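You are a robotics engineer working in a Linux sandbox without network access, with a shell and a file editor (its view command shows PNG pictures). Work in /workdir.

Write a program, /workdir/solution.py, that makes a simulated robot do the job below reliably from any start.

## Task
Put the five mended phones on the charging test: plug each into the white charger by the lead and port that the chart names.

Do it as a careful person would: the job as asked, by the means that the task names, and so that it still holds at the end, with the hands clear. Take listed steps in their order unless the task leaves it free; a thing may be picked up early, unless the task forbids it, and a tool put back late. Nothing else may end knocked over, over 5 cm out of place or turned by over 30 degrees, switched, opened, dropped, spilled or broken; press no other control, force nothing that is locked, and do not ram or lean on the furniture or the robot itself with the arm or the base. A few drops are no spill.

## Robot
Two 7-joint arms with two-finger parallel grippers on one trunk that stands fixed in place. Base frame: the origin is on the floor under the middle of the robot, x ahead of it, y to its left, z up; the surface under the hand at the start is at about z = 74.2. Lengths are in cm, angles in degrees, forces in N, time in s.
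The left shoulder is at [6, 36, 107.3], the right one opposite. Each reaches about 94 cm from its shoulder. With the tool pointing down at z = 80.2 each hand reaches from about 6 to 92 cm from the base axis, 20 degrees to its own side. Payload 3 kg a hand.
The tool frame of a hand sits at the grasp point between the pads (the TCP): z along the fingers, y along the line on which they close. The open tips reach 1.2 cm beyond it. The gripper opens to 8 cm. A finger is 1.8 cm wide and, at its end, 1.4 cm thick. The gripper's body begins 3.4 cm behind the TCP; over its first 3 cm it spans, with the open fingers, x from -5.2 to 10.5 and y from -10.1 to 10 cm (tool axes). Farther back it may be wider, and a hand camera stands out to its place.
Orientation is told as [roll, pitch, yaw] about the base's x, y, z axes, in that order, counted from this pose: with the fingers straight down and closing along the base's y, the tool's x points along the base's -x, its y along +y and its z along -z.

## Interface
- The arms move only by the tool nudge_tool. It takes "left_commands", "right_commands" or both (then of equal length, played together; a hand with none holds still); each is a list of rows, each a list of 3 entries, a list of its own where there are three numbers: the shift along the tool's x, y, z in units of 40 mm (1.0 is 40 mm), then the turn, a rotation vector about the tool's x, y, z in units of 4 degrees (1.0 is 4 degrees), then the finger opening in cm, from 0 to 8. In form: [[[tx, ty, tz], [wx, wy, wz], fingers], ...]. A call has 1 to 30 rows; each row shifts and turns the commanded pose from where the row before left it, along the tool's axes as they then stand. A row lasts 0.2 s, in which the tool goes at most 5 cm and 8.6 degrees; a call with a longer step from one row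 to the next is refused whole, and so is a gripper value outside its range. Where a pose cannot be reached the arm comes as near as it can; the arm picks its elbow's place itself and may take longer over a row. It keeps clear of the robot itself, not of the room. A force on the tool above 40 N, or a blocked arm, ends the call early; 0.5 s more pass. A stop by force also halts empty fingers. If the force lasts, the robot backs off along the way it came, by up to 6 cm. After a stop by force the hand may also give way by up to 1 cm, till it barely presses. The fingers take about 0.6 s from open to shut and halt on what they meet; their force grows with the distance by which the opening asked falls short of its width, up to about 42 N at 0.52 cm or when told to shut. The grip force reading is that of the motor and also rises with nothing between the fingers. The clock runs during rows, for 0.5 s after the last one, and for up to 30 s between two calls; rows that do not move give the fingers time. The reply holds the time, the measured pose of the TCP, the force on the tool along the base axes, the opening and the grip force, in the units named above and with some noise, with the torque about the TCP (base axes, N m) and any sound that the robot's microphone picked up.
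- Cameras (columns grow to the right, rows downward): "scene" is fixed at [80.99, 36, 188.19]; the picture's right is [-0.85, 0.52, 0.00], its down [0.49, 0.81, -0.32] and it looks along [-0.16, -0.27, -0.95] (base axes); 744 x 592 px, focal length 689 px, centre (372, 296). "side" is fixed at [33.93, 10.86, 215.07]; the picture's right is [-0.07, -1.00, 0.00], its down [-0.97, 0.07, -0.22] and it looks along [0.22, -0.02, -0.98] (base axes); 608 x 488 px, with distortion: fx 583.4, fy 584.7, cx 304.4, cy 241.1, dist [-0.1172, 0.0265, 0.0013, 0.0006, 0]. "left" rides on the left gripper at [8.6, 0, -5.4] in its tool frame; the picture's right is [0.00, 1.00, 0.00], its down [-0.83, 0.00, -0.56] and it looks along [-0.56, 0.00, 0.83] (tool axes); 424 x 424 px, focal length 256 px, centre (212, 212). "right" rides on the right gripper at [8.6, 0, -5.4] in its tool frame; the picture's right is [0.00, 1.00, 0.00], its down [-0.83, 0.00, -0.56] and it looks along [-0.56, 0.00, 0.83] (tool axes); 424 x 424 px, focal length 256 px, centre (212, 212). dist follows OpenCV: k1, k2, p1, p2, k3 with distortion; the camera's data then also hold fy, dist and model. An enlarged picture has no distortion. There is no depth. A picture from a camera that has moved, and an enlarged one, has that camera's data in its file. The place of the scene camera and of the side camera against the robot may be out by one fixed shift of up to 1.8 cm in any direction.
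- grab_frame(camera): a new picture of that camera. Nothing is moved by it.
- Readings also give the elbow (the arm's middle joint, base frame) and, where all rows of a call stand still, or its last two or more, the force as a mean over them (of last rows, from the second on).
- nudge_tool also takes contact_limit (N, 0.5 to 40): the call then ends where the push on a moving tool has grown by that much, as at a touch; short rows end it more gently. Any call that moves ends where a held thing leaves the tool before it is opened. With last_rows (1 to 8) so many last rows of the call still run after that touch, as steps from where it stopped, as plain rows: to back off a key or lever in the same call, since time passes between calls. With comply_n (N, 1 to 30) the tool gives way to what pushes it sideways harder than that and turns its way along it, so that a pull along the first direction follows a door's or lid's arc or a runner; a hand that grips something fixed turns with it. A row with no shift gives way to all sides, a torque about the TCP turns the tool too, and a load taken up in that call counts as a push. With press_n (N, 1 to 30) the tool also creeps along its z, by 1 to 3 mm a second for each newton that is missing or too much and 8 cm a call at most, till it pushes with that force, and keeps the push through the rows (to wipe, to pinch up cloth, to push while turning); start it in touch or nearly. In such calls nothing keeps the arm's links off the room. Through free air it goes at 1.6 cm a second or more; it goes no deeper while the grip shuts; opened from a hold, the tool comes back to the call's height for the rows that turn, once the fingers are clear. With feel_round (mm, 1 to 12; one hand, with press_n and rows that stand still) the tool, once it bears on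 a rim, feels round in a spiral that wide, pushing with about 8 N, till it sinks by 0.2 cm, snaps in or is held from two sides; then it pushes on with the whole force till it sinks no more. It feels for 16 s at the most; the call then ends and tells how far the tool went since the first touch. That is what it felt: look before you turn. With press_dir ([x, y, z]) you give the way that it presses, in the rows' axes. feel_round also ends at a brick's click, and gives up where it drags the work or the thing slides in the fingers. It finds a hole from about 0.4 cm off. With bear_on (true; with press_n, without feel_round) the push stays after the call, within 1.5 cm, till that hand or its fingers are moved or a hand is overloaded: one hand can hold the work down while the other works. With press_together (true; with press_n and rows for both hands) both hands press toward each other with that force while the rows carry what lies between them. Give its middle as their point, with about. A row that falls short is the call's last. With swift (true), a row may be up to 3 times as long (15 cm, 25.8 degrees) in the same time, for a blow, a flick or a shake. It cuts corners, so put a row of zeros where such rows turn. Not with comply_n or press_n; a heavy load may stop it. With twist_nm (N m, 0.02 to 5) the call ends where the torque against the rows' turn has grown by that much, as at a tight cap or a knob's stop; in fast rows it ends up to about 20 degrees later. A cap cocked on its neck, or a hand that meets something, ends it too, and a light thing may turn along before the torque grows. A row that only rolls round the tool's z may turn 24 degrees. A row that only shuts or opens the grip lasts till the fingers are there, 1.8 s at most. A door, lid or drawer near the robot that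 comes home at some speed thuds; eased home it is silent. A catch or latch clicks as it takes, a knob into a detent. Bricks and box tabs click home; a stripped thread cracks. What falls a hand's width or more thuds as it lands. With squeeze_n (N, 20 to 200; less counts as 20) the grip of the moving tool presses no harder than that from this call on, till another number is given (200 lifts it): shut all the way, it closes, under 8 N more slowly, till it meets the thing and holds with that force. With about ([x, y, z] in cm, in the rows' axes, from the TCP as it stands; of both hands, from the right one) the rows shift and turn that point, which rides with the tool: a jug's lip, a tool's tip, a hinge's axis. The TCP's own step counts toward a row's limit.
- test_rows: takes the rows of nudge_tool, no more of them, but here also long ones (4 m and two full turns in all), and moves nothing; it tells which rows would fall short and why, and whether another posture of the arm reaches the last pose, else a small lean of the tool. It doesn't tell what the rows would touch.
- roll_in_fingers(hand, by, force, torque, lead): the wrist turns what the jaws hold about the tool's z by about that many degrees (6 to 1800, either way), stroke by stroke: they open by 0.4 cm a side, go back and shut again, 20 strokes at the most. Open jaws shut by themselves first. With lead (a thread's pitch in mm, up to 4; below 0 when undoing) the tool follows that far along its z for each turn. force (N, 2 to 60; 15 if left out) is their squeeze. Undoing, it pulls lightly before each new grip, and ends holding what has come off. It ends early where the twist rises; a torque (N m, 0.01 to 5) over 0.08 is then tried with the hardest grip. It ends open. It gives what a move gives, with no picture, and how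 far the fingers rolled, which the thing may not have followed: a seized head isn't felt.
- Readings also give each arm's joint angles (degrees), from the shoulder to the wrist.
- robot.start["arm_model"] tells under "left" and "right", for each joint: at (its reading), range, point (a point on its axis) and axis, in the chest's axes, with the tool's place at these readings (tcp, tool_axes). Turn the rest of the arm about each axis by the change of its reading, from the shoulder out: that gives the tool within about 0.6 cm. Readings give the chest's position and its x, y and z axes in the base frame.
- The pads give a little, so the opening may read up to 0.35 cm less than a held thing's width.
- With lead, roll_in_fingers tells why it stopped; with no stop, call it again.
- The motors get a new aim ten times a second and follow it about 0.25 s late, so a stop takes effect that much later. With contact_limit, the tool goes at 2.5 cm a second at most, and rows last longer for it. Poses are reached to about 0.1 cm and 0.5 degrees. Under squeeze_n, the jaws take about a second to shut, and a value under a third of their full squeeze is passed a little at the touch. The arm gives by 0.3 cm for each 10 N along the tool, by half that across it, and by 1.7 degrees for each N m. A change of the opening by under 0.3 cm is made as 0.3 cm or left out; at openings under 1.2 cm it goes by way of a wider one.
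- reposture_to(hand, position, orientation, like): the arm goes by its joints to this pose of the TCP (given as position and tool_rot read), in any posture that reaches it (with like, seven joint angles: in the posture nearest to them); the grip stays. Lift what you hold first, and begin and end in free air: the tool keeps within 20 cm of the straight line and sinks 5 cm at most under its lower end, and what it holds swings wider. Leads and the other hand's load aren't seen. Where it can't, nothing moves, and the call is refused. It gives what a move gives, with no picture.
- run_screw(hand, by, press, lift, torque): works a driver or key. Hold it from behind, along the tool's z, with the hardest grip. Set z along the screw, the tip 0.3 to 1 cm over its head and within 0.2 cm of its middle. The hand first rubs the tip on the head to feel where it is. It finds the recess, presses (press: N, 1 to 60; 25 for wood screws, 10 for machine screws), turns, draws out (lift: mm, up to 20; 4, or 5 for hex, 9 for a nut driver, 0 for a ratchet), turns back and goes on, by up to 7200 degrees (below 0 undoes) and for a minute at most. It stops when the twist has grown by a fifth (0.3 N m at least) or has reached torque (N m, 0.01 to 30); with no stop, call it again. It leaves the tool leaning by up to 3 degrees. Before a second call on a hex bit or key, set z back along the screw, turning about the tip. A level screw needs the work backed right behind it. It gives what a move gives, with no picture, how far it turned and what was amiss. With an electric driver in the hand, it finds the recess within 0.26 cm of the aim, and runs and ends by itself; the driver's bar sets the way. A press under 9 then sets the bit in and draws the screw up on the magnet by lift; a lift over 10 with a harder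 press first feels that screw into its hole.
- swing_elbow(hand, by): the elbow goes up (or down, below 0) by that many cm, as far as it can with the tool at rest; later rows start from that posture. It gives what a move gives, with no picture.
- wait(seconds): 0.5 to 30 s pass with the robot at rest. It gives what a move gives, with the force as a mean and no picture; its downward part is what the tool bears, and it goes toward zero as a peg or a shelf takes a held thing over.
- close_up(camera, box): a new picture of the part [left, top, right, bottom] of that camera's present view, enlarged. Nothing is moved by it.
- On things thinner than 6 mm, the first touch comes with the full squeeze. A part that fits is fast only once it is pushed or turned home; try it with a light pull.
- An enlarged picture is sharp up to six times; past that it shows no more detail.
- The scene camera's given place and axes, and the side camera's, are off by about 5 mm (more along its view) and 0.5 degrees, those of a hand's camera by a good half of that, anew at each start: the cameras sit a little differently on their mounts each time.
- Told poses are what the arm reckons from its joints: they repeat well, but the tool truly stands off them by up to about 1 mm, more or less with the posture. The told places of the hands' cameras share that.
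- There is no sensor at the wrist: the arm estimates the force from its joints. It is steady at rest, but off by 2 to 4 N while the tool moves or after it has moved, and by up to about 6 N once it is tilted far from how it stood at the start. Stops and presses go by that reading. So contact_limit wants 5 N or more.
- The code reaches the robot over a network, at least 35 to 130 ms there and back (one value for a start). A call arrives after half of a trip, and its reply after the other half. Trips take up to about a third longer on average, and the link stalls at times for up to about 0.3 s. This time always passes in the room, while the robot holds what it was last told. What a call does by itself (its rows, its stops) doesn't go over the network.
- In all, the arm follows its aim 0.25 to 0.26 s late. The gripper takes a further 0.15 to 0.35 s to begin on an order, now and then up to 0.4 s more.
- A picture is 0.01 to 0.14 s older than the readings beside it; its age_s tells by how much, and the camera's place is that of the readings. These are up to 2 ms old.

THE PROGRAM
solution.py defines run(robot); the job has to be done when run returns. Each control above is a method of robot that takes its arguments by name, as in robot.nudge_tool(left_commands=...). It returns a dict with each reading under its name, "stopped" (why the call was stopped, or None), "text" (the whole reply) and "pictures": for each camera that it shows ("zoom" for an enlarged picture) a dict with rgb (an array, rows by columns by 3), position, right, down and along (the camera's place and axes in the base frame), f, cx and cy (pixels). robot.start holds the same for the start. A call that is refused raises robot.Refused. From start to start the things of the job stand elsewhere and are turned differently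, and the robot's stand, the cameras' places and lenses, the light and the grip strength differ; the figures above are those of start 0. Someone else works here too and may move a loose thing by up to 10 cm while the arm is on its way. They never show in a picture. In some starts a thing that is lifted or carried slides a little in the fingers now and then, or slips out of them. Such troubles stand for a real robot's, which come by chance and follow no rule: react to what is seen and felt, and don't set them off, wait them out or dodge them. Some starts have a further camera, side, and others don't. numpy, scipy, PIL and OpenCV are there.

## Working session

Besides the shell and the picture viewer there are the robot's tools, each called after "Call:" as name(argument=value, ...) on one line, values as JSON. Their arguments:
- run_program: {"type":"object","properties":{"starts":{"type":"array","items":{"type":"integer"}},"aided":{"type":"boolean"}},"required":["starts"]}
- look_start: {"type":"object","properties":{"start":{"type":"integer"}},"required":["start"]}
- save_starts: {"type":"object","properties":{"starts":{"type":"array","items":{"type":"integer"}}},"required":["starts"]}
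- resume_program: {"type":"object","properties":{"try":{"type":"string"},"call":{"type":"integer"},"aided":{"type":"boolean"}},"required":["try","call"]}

Start 0 reads:
t: 0.0
left_position: [50.28, 33.01, 102.12]
left_tool_rot: [0.0, 0.0, 0.0]
left_force: [0.0, 0.0, 0.0]
left_moment: [0.0, 0.0, 0.0]
left_opening: 8.02
left_grip_force: 0.2
left_joint angles: [-1.0, -14.2, 4.8, 142.2, 1.5, 52.0, 2.7]
left_elbow: [6.18, 35.3, 139.99]
right_position: [60.8, -16.03, 107.72]
right_tool_rot: [0.0, 0.0, 0.0]
right_force: [0.0, 0.0, 0.0]
right_moment: [0.0, 0.0, 0.0]
right_opening: 8.02
right_grip_force: 0.1
right_joint angles: [15.0, 5.8, 5.3, 110.3, -0.6, 63.9, 20.4]
right_elbow: [16.81, -32.31, 137.89]
chest position: [0.01, -0.03, 107.29]
chest axes: [[1.0, -0.0002, 0.0], [0.0002, 1.0, 0.0], [0.0, 0.0, 1.0]]
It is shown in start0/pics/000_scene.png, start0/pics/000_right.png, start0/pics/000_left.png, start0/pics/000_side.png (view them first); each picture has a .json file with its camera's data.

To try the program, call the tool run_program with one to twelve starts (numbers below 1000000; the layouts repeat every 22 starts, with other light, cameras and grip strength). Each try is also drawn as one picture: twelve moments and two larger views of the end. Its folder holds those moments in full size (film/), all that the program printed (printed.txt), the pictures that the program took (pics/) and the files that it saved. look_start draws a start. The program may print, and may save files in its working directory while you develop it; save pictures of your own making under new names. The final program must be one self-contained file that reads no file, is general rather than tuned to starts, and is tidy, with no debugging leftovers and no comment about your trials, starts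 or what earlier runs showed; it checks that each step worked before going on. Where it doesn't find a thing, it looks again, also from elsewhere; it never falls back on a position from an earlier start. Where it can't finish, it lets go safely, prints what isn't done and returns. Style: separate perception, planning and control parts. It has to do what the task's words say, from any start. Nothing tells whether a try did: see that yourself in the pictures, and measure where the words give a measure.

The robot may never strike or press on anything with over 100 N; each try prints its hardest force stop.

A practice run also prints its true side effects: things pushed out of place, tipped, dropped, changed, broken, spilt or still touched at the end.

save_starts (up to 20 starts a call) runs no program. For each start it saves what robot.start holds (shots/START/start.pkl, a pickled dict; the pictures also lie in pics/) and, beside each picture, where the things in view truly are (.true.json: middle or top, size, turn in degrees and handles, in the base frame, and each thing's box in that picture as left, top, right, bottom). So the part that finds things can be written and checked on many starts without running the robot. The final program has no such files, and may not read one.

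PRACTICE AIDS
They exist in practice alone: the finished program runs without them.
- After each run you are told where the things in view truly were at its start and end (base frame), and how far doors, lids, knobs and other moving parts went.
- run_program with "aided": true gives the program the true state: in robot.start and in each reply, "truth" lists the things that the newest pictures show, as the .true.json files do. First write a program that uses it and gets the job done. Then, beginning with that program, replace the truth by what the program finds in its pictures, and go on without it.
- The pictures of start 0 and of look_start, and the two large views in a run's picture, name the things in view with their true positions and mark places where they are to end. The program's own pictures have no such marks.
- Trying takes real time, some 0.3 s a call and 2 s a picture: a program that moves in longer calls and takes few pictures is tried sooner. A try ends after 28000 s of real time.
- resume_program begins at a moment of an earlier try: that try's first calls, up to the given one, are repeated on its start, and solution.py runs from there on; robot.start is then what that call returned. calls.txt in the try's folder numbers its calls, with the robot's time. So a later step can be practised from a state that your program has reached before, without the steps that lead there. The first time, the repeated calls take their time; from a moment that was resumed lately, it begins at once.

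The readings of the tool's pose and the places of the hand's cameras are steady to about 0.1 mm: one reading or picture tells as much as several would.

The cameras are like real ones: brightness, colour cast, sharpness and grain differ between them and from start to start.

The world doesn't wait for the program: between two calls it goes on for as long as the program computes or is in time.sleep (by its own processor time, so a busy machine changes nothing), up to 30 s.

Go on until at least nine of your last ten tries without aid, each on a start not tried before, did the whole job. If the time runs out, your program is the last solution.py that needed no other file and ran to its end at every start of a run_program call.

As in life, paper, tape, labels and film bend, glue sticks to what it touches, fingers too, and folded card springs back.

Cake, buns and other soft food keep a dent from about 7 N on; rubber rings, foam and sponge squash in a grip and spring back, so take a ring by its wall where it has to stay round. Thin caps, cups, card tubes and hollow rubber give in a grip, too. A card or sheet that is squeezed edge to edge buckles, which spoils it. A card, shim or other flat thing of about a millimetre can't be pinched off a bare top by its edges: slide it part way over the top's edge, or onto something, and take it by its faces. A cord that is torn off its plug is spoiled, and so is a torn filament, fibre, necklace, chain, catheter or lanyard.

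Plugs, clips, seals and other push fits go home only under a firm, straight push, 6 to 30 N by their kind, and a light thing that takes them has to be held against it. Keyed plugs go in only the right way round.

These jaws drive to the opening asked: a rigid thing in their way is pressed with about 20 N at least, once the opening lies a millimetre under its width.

```bash
cd /workdir; ls -laR . | head -60; cat start0/pics/*.json; nproc; free -g; python3 -c "import cv2, numpy, scipy; print(cv2.__version__, numpy.__version__, scipy.__version__)"; pip list 2>/dev/null
```

```text
.:
total 16
drwxr-xr-x  4 agent agent 4096 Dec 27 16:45 .
drwxr-xr-x 22 root  root  4096 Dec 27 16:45 ..
drwxr-xr-x  2 agent agent 4096 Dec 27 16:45 pics
drwxr-xr-x  3 agent agent 4096 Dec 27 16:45 start0

./pics:
total 8
drwxr-xr-x 2 agent agent 4096 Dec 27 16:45 .
drwxr-xr-x 4 agent agent 4096 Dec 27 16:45 ..

./start0:
total 12
drwxr-xr-x 3 agent agent 4096 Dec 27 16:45 .
drwxr-xr-x 4 agent agent 4096 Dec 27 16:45 ..
drwxr-xr-x 2 agent agent 4096 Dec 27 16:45 pics

./start0/pics:
total 1688
drwxr-xr-x 2 agent agent   4096 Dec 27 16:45 .
drwxr-xr-x 3 agent agent   4096 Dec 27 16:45 ..
-rw-r--r-- 1 agent agent    195 Jan  1  1970 000_left.json
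-rw-r--r-- 1 agent agent 275432 Jan  1  1970 000_left.png
-rw-r--r-- 1 agent agent    193 Jan  1  1970 000_right.json
-rw-r--r-- 1 agent agent 281835 Jan  1  1970 000_right.png
-rw-r--r-- 1 agent agent    194 Jan  1  1970 000_scene.json
-rw-r--r-- 1 agent agent 728787 Jan  1  1970 000_scene.png
-rw-r--r-- 1 agent agent    275 Jan  1  1970 000_side.json
-rw-r--r-- 1 agent agent 412496 Jan  1  1970 000_side.png
{"position": [41.67, 33.06, 107.56], "right": [0.0008, 1.0, -0.0001], "down": [0.8277, -0.0006, 0.5612], "along": [0.5612, -0.0005, -0.8277], "f": 256.3, "cx": 212.0, "cy": 212.0, "age_s": 0.037}{"position": [52.11, -16.05, 113.09], "right": [0.0002, 1.0, -0.0], "down": [0.8273, -0.0002, 0.5618], "along": [0.5618, -0.0001, -0.8273], "f": 256.3, "cx": 212.0, "cy": 212.0, "age_s": 0.047}{"position": [80.99, 36.0, 188.19], "right": [-0.8549, 0.5188, 0.0], "down": [0.492, 0.8108, -0.3171], "along": [-0.1645, -0.2711, -0.9484], "f": 688.7, "cx": 372.0, "cy": 296.0, "age_s": 0.101}{"position": [33.93, 10.86, 215.07], "right": [-0.0724, -0.9974, 0.0], "down": [-0.9732, 0.0706, -0.2187], "along": [0.2181, -0.0158, -0.9758], "f": 583.4, "cx": 304.4, "cy": 241.1, "fy": 584.7, "dist": [-0.1172, 0.0265, 0.0013, 0.0006, 0], "model": "radial", "age_s": 0.113}2
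               total        used        free      shared  buff/cache   available
Mem:               3           0           3           0           0           3
Swap:              0           0           0
4.12.0 2.3.5 1.16.1
```

View /workdir/start0/pics/000_scene.png

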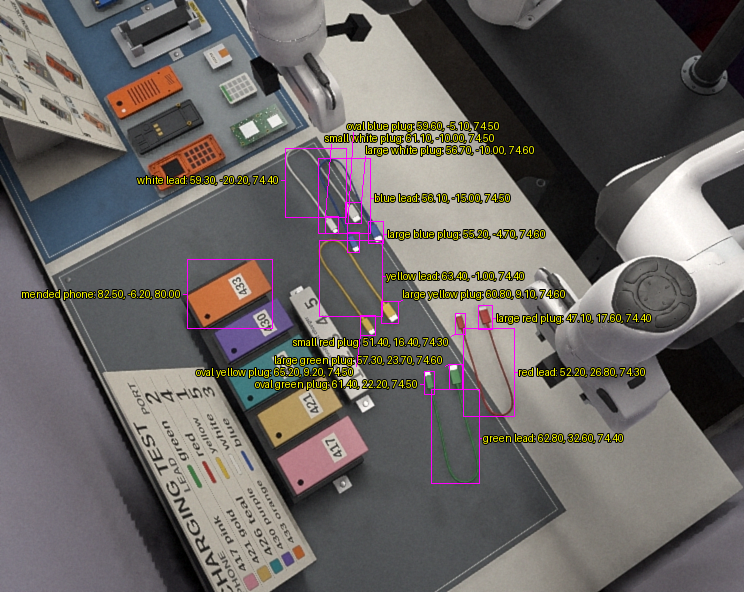

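View /workdir/start0/pics/000_side.png

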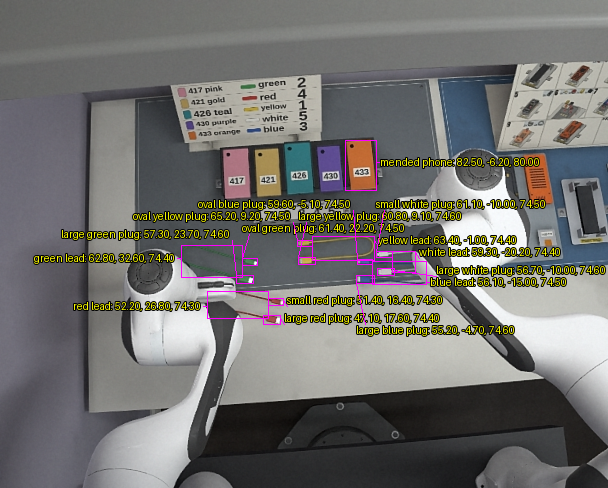

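View /workdir/start0/pics/000_left.png

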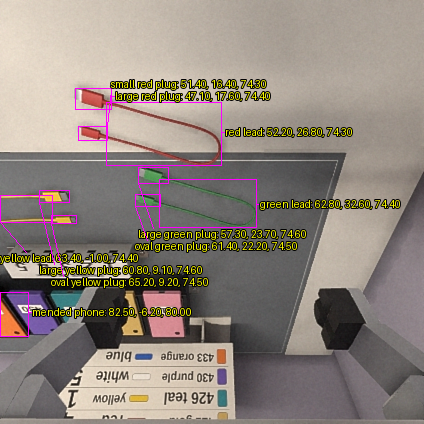

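View /workdir/start0/pics/000_right.png

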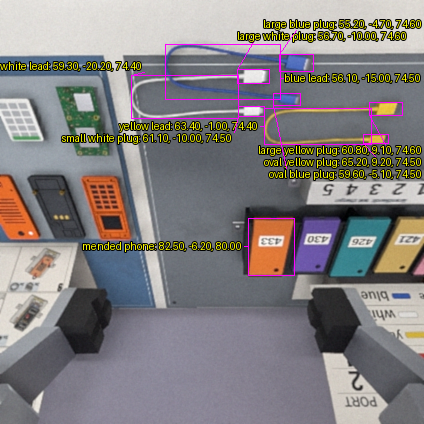

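Call:
save_starts(starts=[0,1,2,3,4,5,6,7,8,9,10])

```text
shots/0: start.pkl, pics/000_scene.true.json, pics/000_right.true.json, pics/000_left.true.json, pics/000_side.true.json
shots/1: start.pkl, pics/000_scene.true.json, pics/000_right.true.json, pics/000_left.true.json, pics/000_side.true.json
shots/2: start.pkl, pics/000_scene.true.json, pics/000_right.true.json, pics/000_left.true.json, pics/000_side.true.json
shots/3: start.pkl, pics/000_scene.true.json, pics/000_right.true.json, pics/000_left.true.json, pics/000_side.true.json
shots/4: start.pkl, pics/000_scene.true.json, pics/000_right.true.json, pics/000_left.true.json, pics/000_side.true.json
shots/5: start.pkl, pics/000_scene.true.json, pics/000_right.true.json, pics/000_left.true.json, pics/000_side.true.json
shots/6: start.pkl, pics/000_scene.true.json, pics/000_right.true.json, pics/000_left.true.json, pics/000_side.true.json
shots/7: start.pkl, pics/000_scene.true.json, pics/000_right.true.json, pics/000_left.true.json, pics/000_side.true.json
shots/8: start.pkl, pics/000_scene.true.json, pics/000_right.true.json, pics/000_left.true.json, pics/000_side.true.json
shots/9: start.pkl, pics/000_scene.true.json, pics/000_right.true.json, pics/000_left.true.json, pics/000_side.true.json
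shots/10: start.pkl, pics/000_scene.true.json, pics/000_right.true.json, pics/000_left.true.json, pics/000_side.true.json
```

Call:
save_starts(starts=[11,12,13,14,15,16,17,18,19,20,21])

```text
shots/11: start.pkl, pics/000_scene.true.json, pics/000_right.true.json, pics/000_left.true.json, pics/000_side.true.json
shots/12: start.pkl, pics/000_scene.true.json, pics/000_right.true.json, pics/000_left.true.json, pics/000_side.true.json
shots/13: start.pkl, pics/000_scene.true.json, pics/000_right.true.json, pics/000_left.true.json, pics/000_side.true.json
shots/14: start.pkl, pics/000_scene.true.json, pics/000_right.true.json, pics/000_left.true.json, pics/000_side.true.json
shots/15: start.pkl, pics/000_scene.true.json, pics/000_right.true.json, pics/000_left.true.json, pics/000_side.true.json
shots/16: start.pkl, pics/000_scene.true.json, pics/000_right.true.json, pics/000_left.true.json, pics/000_side.true.json
shots/17: start.pkl, pics/000_scene.true.json, pics/000_right.true.json, pics/000_left.true.json, pics/000_side.true.json
shots/18: start.pkl, pics/000_scene.true.json, pics/000_right.true.json, pics/000_left.true.json, pics/000_side.true.json
shots/19: start.pkl, pics/000_scene.true.json, pics/000_right.true.json, pics/000_left.true.json, pics/000_side.true.json
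shots/20: start.pkl, pics/000_scene.true.json, pics/000_right.true.json, pics/000_left.true.json, pics/000_side.true.json
shots/21: start.pkl, pics/000_scene.true.json, pics/000_right.true.json, pics/000_left.true.json, pics/000_side.true.json
```

```bash
cd /workdir; ls -R shots/0; cat shots/0/pics/000_scene.true.json; echo; python3 -c "
import pickle
d=pickle.load(open('shots/0/start.pkl','rb'))
for k,v in d.items():
    if k=='pictures':
        for c,p in v.items(): print(c,{a:(b if a!='rgb' else b.shape) for a,b in p.items()})
    else: print(k,':',v)
"
```

```text
shots/0:
pics
start.pkl

shots/0/pics:
000_left.json
000_left.png
000_left.true.json
000_right.json
000_right.png
000_right.true.json
000_scene.json
000_scene.png
000_scene.true.json
000_side.json
000_side.png
000_side.true.json
{"time_s": 0.0, "things": [{"name": "green lead", "centre": [62.8, 32.6, 74.4], "corners": [[66.3, 38.2, 74.4], [63.3, 39.0, 74.4], [58.1, 26.0, 74.6], [62.2, 24.3, 74.5]], "top_z": 74.6, "box": [431, 389, 479, 483]}, {"name": "large green plug", "centre": [57.3, 23.7, 74.6], "size": [1.6, 0.8, 3.3], "yaw": 160.0, "tilt": 90, "foot_top_z": [74.2, 75.0], "box": [449, 364, 462, 389]}, {"name": "oval green plug", "centre": [61.4, 22.2, 74.5], "size": [1.2, 0.7, 2.8], "yaw": 160.0, "tilt": 90, "foot_top_z": [74.2, 74.9], "box": [424, 371, 434, 394]}, {"name": "red lead", "centre": [52.2, 26.8, 74.3], "corners": [[55.4, 32.5, 74.4], [52.4, 33.3, 74.3], [47.8, 20.0, 74.4], [52.0, 18.5, 74.3]], "top_z": 74.4, "box": [463, 328, 514, 416]}, {"name": "large red plug", "centre": [47.1, 17.6, 74.4], "size": [1.6, 0.8, 3.3], "yaw": 164.0, "tilt": 90, "foot_top_z": [74.0, 74.8], "box": [478, 305, 492, 329]}, {"name": "small red plug", "centre": [51.4, 16.4, 74.3], "size": [1.2, 0.7, 2.7], "yaw":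 163.0, "tilt": 90, "foot_top_z": [74.0, 74.7], "box": [455, 313, 465, 334]}, {"name": "yellow lead", "centre": [63.4, -1.0, 74.4], "corners": [[65.1, -7.4, 74.4], [65.3, 7.0, 74.5], [60.9, 6.7, 74.6], [62.0, -7.4, 74.4]], "top_z": 74.6, "box": [319, 240, 382, 316]}, {"name": "large yellow plug", "centre": [60.8, 9.1, 74.6], "size": [1.6, 0.8, 3.3], "yaw": 2.0, "tilt": 90, "foot_top_z": [74.2, 75.0], "box": [381, 301, 398, 323]}, {"name": "oval yellow plug", "centre": [65.2, 9.2, 74.5], "size": [1.2, 0.7, 2.8], "yaw": 2.0, "tilt": 90, "foot_top_z": [74.2, 74.9], "box": [360, 315, 375, 335]}, {"name": "white lead", "centre": [59.3, -20.2, 74.4], "corners": [[61.1, -26.6, 74.4], [61.1, -12.2, 74.5], [56.7, -12.5, 74.6], [57.9, -26.5, 74.4]], "top_z": 74.6, "box": [285, 148, 346, 217]}, {"name": "large white plug", "centre": [56.7, -10.0, 74.6], "size": [1.6, 0.8, 3.3], "yaw": 1.0, "tilt": 90, "foot_top_z": [74.2, 75.0], "box": [345, 202, 361, 223]}, {"name": "small white plug", "centre": [61.1, -10.0, 74.5], "size": [1.2, 0.7, 2.7], "yaw": 1.0, "tilt": 90, "foot_top_z": [74.2, 74.9], "box": [325, 216, 338, 233]}, {"name": "blue lead", "centre": [56.1, -15.0, 74.5], "corners": [[59.3, -7.3, 74.5], [54.9, -7.1, 74.6], [53.7, -21.1, 74.5], [56.8, -21.5, 74.7]], "top_z": 74.7, "box": [318, 158, 370, 233]}, {"name": "large blue plug", "centre": [55.2, -4.7, 74.6], "size": [1.6, 0.8, 3.3], "yaw": -7.0, "tilt": 90, "foot_top_z": [74.2, 75.0], "box": [368, 221, 383, 243]}, {"name": "oval blue plug", "centre": [59.6, -5.1, 74.5], "size": [1.2, 0.7, 2.8], "yaw": -7.0, "tilt": 90, "foot_top_z": [74.2, 74.9], "box": [347, 232, 359, 252]}, {"name": "mended phone", "centre": [82.5, -6.2, 80.0], "size": [6.2, 12.6, 0.9], "yaw": -90.0, "tilt": 0, "foot_top_z": [79.6, 80.5], "box": [187, 259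, 272, 328]}]}
stopped : None
text : t: 0.0
left_position: [50.28, 33.01, 102.12]
left_tool_rot: [0.0, 0.0, 0.0]
left_force: [0.0, 0.0, 0.0]
left_moment: [0.0, 0.0, 0.0]
left_opening: 8.02
left_grip_force: 0.2
left_joint angles: [-1.0, -14.2, 4.8, 142.2, 1.5, 52.0, 2.7]
left_elbow: [6.18, 35.3, 139.99]
right_position: [60.8, -16.03, 107.72]
right_tool_rot: [0.0, 0.0, 0.0]
right_force: [0.0, 0.0, 0.0]
right_moment: [0.0, 0.0, 0.0]
right_opening: 8.02
right_grip_force: 0.1
right_joint angles: [15.0, 5.8, 5.3, 110.3, -0.6, 63.9, 20.4]
right_elbow: [16.81, -32.31, 137.89]
chest position: [0.01, -0.03, 107.29]
chest axes: [[1.0, -0.0002, 0.0], [0.0002, 1.0, 0.0], [0.0, 0.0, 1.0]]
t : 0.0
left_position : [50.28, 33.01, 102.12]
left_tool_rot : [0.0, 0.0, 0.0]
left_force : [0.0, 0.0, 0.0]
left_moment : [0.0, 0.0, 0.0]
left_opening : 8.02
left_grip_force : 0.2
left_joint angles : [-1.0, -14.2, 4.8, 142.2, 1.5, 52.0, 2.7]
left_elbow : [6.18, 35.3, 139.99]
right_position : [60.8, -16.03, 107.72]
right_tool_rot : [0.0, 0.0, 0.0]
right_force : [0.0, 0.0, 0.0]
right_moment : [0.0, 0.0, 0.0]
right_opening : 8.02
right_grip_force : 0.1
right_joint angles : [15.0, 5.8, 5.3, 110.3, -0.6, 63.9, 20.4]
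right_elbow : [16.81, -32.31, 137.89]
chest position : [0.01, -0.03, 107.29]
chest axes : [[1.0, -0.0002, 0.0], [0.0002, 1.0, 0.0], [0.0, 0.0, 1.0]]
scene {'position': array([ 80.99,  36.  , 188.19]), 'right': array([-0.8549,  0.5188,  0.    ]), 'down': array([ 0.492 ,  0.8108, -0.3171]), 'along': array([-0.1645, -0.2711, -0.9484]), 'f': 688.7, 'cx': 372.0, 'cy': 296.0, 'age_s': 0.101, 'rgb': (592, 744, 3)}
right {'position': array([ 52.11, -16.05, 113.09]), 'right': array([ 2.e-04,  1.e+00, -0.e+00]), 'down': array([ 8.273e-01, -2.000e-04,  5.618e-01]), 'along': array([ 5.618e-01, -1.000e-04, -8.273e-01]), 'f': 256.3, 'cx': 212.0, 'cy': 212.0, 'age_s': 0.047, 'rgb': (424, 424, 3)}
left {'position': array([ 41.67,  33.06, 107.56]), 'right': array([ 8.e-04,  1.e+00, -1.e-04]), 'down': array([ 8.277e-01, -6.000e-04,  5.612e-01]), 'along': array([ 5.612e-01, -5.000e-04, -8.277e-01]), 'f': 256.3, 'cx': 212.0, 'cy': 212.0, 'age_s': 0.037, 'rgb': (424, 424, 3)}
side {'position': array([ 33.93,  10.86, 215.07]), 'right': array([-0.0724, -0.9974,  0.    ]), 'down': array([-0.9732,  0.0706, -0.2187]), 'along': array([ 0.2181, -0.0158, -0.9758]), 'f': 583.4, 'cx': 304.4, 'cy': 241.1, 'fy': 584.7, 'dist': array([-0.1172,  0.0265,  0.0013,  0.0006,  0.    ]), 'model': 'radial', 'age_s': 0.113, 'rgb': (488, 608, 3)}
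arm_model : {'left': {'at': [-0.99, -14.23, 4.77, 142.19, 1.48, 52.03, 2.7], 'range': [[-164.0, 164.0], [-99.0, 99.0], [-164.0, 164.0], [6.0, 174.0], [-164.0, 164.0], [-33.0, 179.0], [-209.0, 119.0]], 'point': [[6.0, 36.0, 0.0], [6.0, 36.0, 0.0], [-1.76, 35.87, 30.63], [6.22, 35.32, 32.65], [41.5, 33.42, 15.51], [41.5, 33.42, 15.51], [50.29, 33.01, 4.81]], 'axis': [[0.0, 0.0, -1.0], [-0.0172, 0.9999, 0.0], [0.2457, 0.0042, -0.9693], [0.0635, 0.9978, 0.0204], [-0.7872, 0.0375, 0.6156], [0.0476, 0.9989, 0.0001], [0.0005, -0.0001, 1.0]], 'slides': [False, False, False, False, False, False, False], 'tcp': [50.28, 33.01, -5.19], 'tool_axes': [[-1.0, 0.0004, 0.0005], [0.0004, 1.0, 0.0001], [-0.0005, 0.0001, -1.0]]}, 'right': {'at': [14.96, 5.85, 5.25, 110.26, -0.59, 63.92, 20.45], 'range': [[-164.0, 164.0], [-99.0, 99.0], [-164.0, 164.0], [6.0, 174.0], [-164.0, 164.0], [-33.0, 179.0], [-209.0, 119.0]], 'point': [[6.0, -36.0, 0.0], [6.0, -36.0, 0.0], [9.11, -35.17, 31.44], [16.81, -32.33, 30.6], [52.56, -19.09, 21.13], [52.56, -19.09, 21.13], [60.8, -16.02, 10.43]], 'axis': [[0.0, 0.0, 1.0], [-0.2582, 0.9661, 0.0], [0.0984, 0.0263, 0.9948], [-0.3451, 0.9385, 0.0093], [0.8416, 0.3138, -0.4395], [-0.3493, 0.937, 0.0001], [0.0, 0.0001, -1.0]], 'slides': [False, False, False, False, False, False, False], 'tcp': [60.8, -16.02, 0.43], 'tool_axes': [[-1.0, 0.0, 0.0], [0.0, 1.0, 0.0001], [0.0, 0.0001, -1.0]]}}
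```

```bash
cd /workdir; mkdir -p dev v; cat > dev/mont.py <<'E'
import pickle, cv2, numpy as np, sys
def ld(s): return pickle.load(open(f'/workdir/shots/{s}/start.pkl','rb'))
for s in range(22):
    d=ld(s); print(s,{c:(p['rgb'].shape[:2],np.round(p['position']).tolist(),round(p['f']), 'dist' in p) for c,p in d['pictures'].items()}, d['left_position'],d['right_position'],d['left_tool_rot'],d['right_tool_rot'])
for g in range(0,22,6):
    ims=[]
    for s in range(g,min(g+6,22)):
        im=ld(s)['pictures']['scene']['rgb'][...,::-1]
        im=cv2.resize(im,(660,int(660*im.shape[0]/im.shape[1])))
        c=np.zeros((560,660,3),np.uint8); c[:im.shape[0]]=im[:560]; cv2.putText(c,str(s),(5,25),0,1,(0,255,255),2); ims.append(c)
    while len(ims)<6: ims.append(np.zeros_like(ims[0]))
    cv2.imwrite(f'v/m{g}.png',np.vstack([np.hstack(ims[:3]),np.hstack(ims[3:])]))
E
python3 dev/mont.py
```

```text
0 {'scene': ((592, 744), [81.0, 36.0, 188.0], 689, False), 'right': ((424, 424), [52.0, -16.0, 113.0], 256, False), 'left': ((424, 424), [42.0, 33.0, 108.0], 256, False), 'side': ((488, 608), [34.0, 11.0, 215.0], 583, True)} [50.28, 33.01, 102.12] [60.8, -16.03, 107.72] [0.0, 0.0, 0.0] [0.0, 0.0, 0.0]
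1 {'scene': ((592, 744), [-12.0, -132.0, 149.0], 813, False), 'right': ((424, 424), [47.0, -24.0, 111.0], 256, False), 'left': ((424, 424), [47.0, 27.0, 112.0], 256, False), 'side': ((488, 608), [47.0, -134.0, 126.0], 583, True)} [55.85, 27.48, 106.52] [55.96, -24.36, 105.16] [0.1, 0.2, 0.2] [0.0, 0.0, 0.0]
2 {'scene': ((592, 744), [22.0, -113.0, 158.0], 813, False), 'right': ((424, 424), [54.0, -13.0, 110.0], 256, False), 'left': ((424, 424), [43.0, 25.0, 116.0], 256, False), 'side': ((488, 608), [-19.0, -165.0, 143.0], 583, True)} [51.43, 25.32, 110.43] [62.38, -13.08, 104.86] [0.0, -0.1, 0.0] [-0.1, 0.0, 0.0]
3 {'scene': ((592, 744), [16.0, -109.0, 172.0], 813, False), 'right': ((424, 424), [47.0, -26.0, 110.0], 256, False), 'left': ((424, 424), [48.0, 21.0, 105.0], 256, False), 'side': ((488, 608), [-0.0, -144.0, 122.0], 583, True)} [56.97, 20.85, 99.68] [55.84, -25.65, 104.41] [0.0, 0.0, 0.0] [0.0, 0.0, 0.0]
4 {'scene': ((592, 744), [84.0, 6.0, 185.0], 757, False), 'right': ((424, 424), [42.0, -15.0, 105.0], 256, False), 'left': ((424, 424), [44.0, 36.0, 109.0], 256, False), 'side': ((488, 608), [-47.0, -25.0, 217.0], 583, True)} [52.19, 35.64, 103.46] [51.12, -14.95, 99.79] [0.1, 0.0, 0.0] [0.0, 0.0, 0.0]
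5 {'scene': ((592, 744), [22.0, -107.0, 168.0], 813, False), 'right': ((424, 424), [42.0, -10.0, 108.0], 256, False), 'left': ((424, 424), [46.0, 29.0, 106.0], 256, False), 'side': ((488, 608), [34.0, -18.0, 216.0], 583, True)} [55.17, 28.57, 100.29] [51.06, -9.66, 102.81] [0.0, -0.1, 0.0] [0.0, 0.0, 0.0]
6 {'scene': ((592, 744), [91.0, 43.0, 185.0], 733, False), 'right': ((424, 424), [53.0, -29.0, 116.0], 256, False), 'left': ((424, 424), [40.0, 27.0, 115.0], 256, False), 'side': ((488, 608), [30.0, -142.0, 115.0], 583, True)} [48.21, 27.49, 109.48] [61.16, -29.08, 110.18] [0.0, 0.0, -0.1] [0.0, 0.0, 0.0]
7 {'scene': ((592, 744), [80.0, -39.0, 190.0], 813, False), 'right': ((424, 424), [42.0, -26.0, 111.0], 256, False), 'left': ((424, 424), [44.0, 26.0, 114.0], 256, False), 'side': ((488, 608), [-10.0, -145.0, 124.0], 583, True)} [52.32, 25.6, 108.47] [50.76, -26.34, 105.3] [0.0, 0.0, 0.0] [0.0, -0.1, -0.1]
8 {'scene': ((592, 744), [21.0, -104.0, 165.0], 813, False), 'right': ((424, 424), [56.0, -17.0, 108.0], 256, False), 'left': ((424, 424), [40.0, 37.0, 115.0], 256, False), 'side': ((488, 608), [13.0, -136.0, 108.0], 583, True)} [48.25, 37.32, 109.44] [64.57, -17.32, 102.88] [0.0, 0.0, 0.0] [0.0, 0.0, 0.0]
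9 {'scene': ((592, 744), [12.0, -114.0, 173.0], 813, False), 'right': ((424, 424), [46.0, -19.0, 112.0], 256, False), 'left': ((424, 424), [54.0, 24.0, 105.0], 256, False), 'side': ((488, 608), [-41.0, 11.0, 220.0], 583, True)} [62.91, 23.8, 99.66] [54.24, -19.17, 106.19] [0.0, 0.0, -0.1] [0.1, 0.0, 0.1]
10 {'scene': ((592, 744), [22.0, -132.0, 143.0], 813, False), 'right': ((424, 424), [41.0, -23.0, 115.0], 256, False), 'left': ((424, 424), [53.0, 23.0, 110.0], 256, False), 'side': ((488, 608), [33.0, -182.0, 102.0], 583, True)} [61.86, 23.04, 105.01] [49.7, -22.93, 109.71] [0.0, 0.0, 0.0] [0.0, 0.1, 0.0]
11 {'scene': ((592, 744), [85.0, -11.0, 189.0], 807, False), 'right': ((424, 424), [41.0, -17.0, 114.0], 256, False), 'left': ((424, 424), [40.0, 18.0, 114.0], 256, False), 'side': ((488, 608), [17.0, -90.0, 191.0], 583, True)} [48.95, 17.65, 108.9] [49.93, -17.45, 109.04] [0.0, 0.0, 0.0] [0.0, 0.0, 0.0]
12 {'scene': ((592, 744), [17.0, -123.0, 158.0], 813, False), 'right': ((424, 424), [56.0, -25.0, 106.0], 256, False), 'left': ((424, 424), [44.0, 22.0, 111.0], 256, False), 'side': ((488, 608), [-21.0, -12.0, 222.0], 583, True)} [52.12, 21.79, 105.83] [64.99, -25.23, 101.16] [0.0, 0.0, -0.1] [0.0, -0.1, -0.1]
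13 {'scene': ((592, 744), [34.0, -115.0, 164.0], 813, False), 'right': ((424, 424), [41.0, -24.0, 115.0], 256, False), 'left': ((424, 424), [53.0, 26.0, 110.0], 256, False), 'side': ((488, 608), [25.0, -146.0, 114.0], 583, True)} [61.5, 25.63, 104.23] [49.33, -24.22, 109.72] [0.0, 0.0, 0.0] [0.0, 0.0, 0.0]
14 {'scene': ((592, 744), [-8.0, -131.0, 148.0], 813, False), 'right': ((424, 424), [41.0, -18.0, 113.0], 256, False), 'left': ((424, 424), [46.0, 22.0, 112.0], 256, False), 'side': ((488, 608), [27.0, -178.0, 115.0], 583, True)} [54.99, 22.04, 106.61] [49.86, -18.46, 107.24] [0.0, 0.1, 0.0] [0.0, 0.0, -0.1]
15 {'scene': ((592, 744), [67.0, -95.0, 168.0], 813, False), 'right': ((424, 424), [42.0, -26.0, 107.0], 256, False), 'left': ((424, 424), [51.0, 23.0, 114.0], 256, False), 'side': ((488, 608), [33.0, -10.0, 218.0], 583, True)} [59.94, 22.58, 108.55] [50.08, -25.6, 101.31] [0.0, 0.0, 0.0] [0.0, 0.0, 0.0]
16 {'scene': ((592, 744), [88.0, 50.0, 181.0], 782, False), 'right': ((424, 424), [50.0, -15.0, 107.0], 256, False), 'left': ((424, 424), [33.0, 31.0, 106.0], 256, False), 'side': ((488, 608), [40.0, -122.0, 126.0], 583, True)} [41.64, 30.58, 100.81] [59.03, -15.14, 101.8] [0.0, 0.0, 0.0] [0.1, 0.0, 0.0]
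17 {'scene': ((592, 744), [80.0, 55.0, 190.0], 813, False), 'right': ((424, 424), [45.0, -15.0, 107.0], 256, False), 'left': ((424, 424), [36.0, 34.0, 115.0], 256, False), 'side': ((488, 608), [35.0, -12.0, 215.0], 583, True)} [44.72, 33.69, 109.83] [53.89, -14.54, 102.02] [0.0, 0.0, 0.0] [0.0, 0.0, 0.0]
18 {'scene': ((592, 744), [-8.0, -127.0, 152.0], 813, False), 'right': ((424, 424), [46.0, -20.0, 108.0], 256, False), 'left': ((424, 424), [55.0, 26.0, 110.0], 256, False), 'side': ((488, 608), [40.0, -138.0, 104.0], 583, True)} [63.15, 26.03, 104.37] [54.12, -20.5, 103.08] [0.0, 0.0, -0.1] [0.0, 0.0, 0.0]
19 {'scene': ((592, 744), [97.0, -19.0, 179.0], 813, False), 'right': ((424, 424), [54.0, -23.0, 109.0], 256, False), 'left': ((424, 424), [39.0, 19.0, 113.0], 256, False), 'side': ((488, 608), [-42.0, -14.0, 219.0], 583, True)} [48.0, 18.72, 107.95] [63.01, -23.41, 104.1] [0.0, 0.0, -0.1] [0.0, 0.0, 0.0]
20 {'scene': ((592, 744), [7.0, -118.0, 157.0], 813, False), 'right': ((424, 424), [49.0, -19.0, 108.0], 256, False), 'left': ((424, 424), [40.0, 24.0, 105.0], 256, False), 'side': ((488, 608), [20.0, -175.0, 115.0], 583, True)} [48.91, 23.94, 99.53] [57.71, -18.69, 102.43] [0.0, 0.0, 0.0] [0.0, 0.0, -0.1]
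21 {'scene': ((592, 744), [-5.0, -124.0, 165.0], 813, False), 'right': ((424, 424), [45.0, -27.0, 114.0], 256, False), 'left': ((424, 424), [53.0, 24.0, 114.0], 256, False), 'side': ((488, 608), [29.0, -147.0, 112.0], 583, True)} [62.05, 23.78, 108.47] [53.78, -26.96, 108.82] [0.1, 0.1, -0.1] [0.0, 0.0, -0.1]
```

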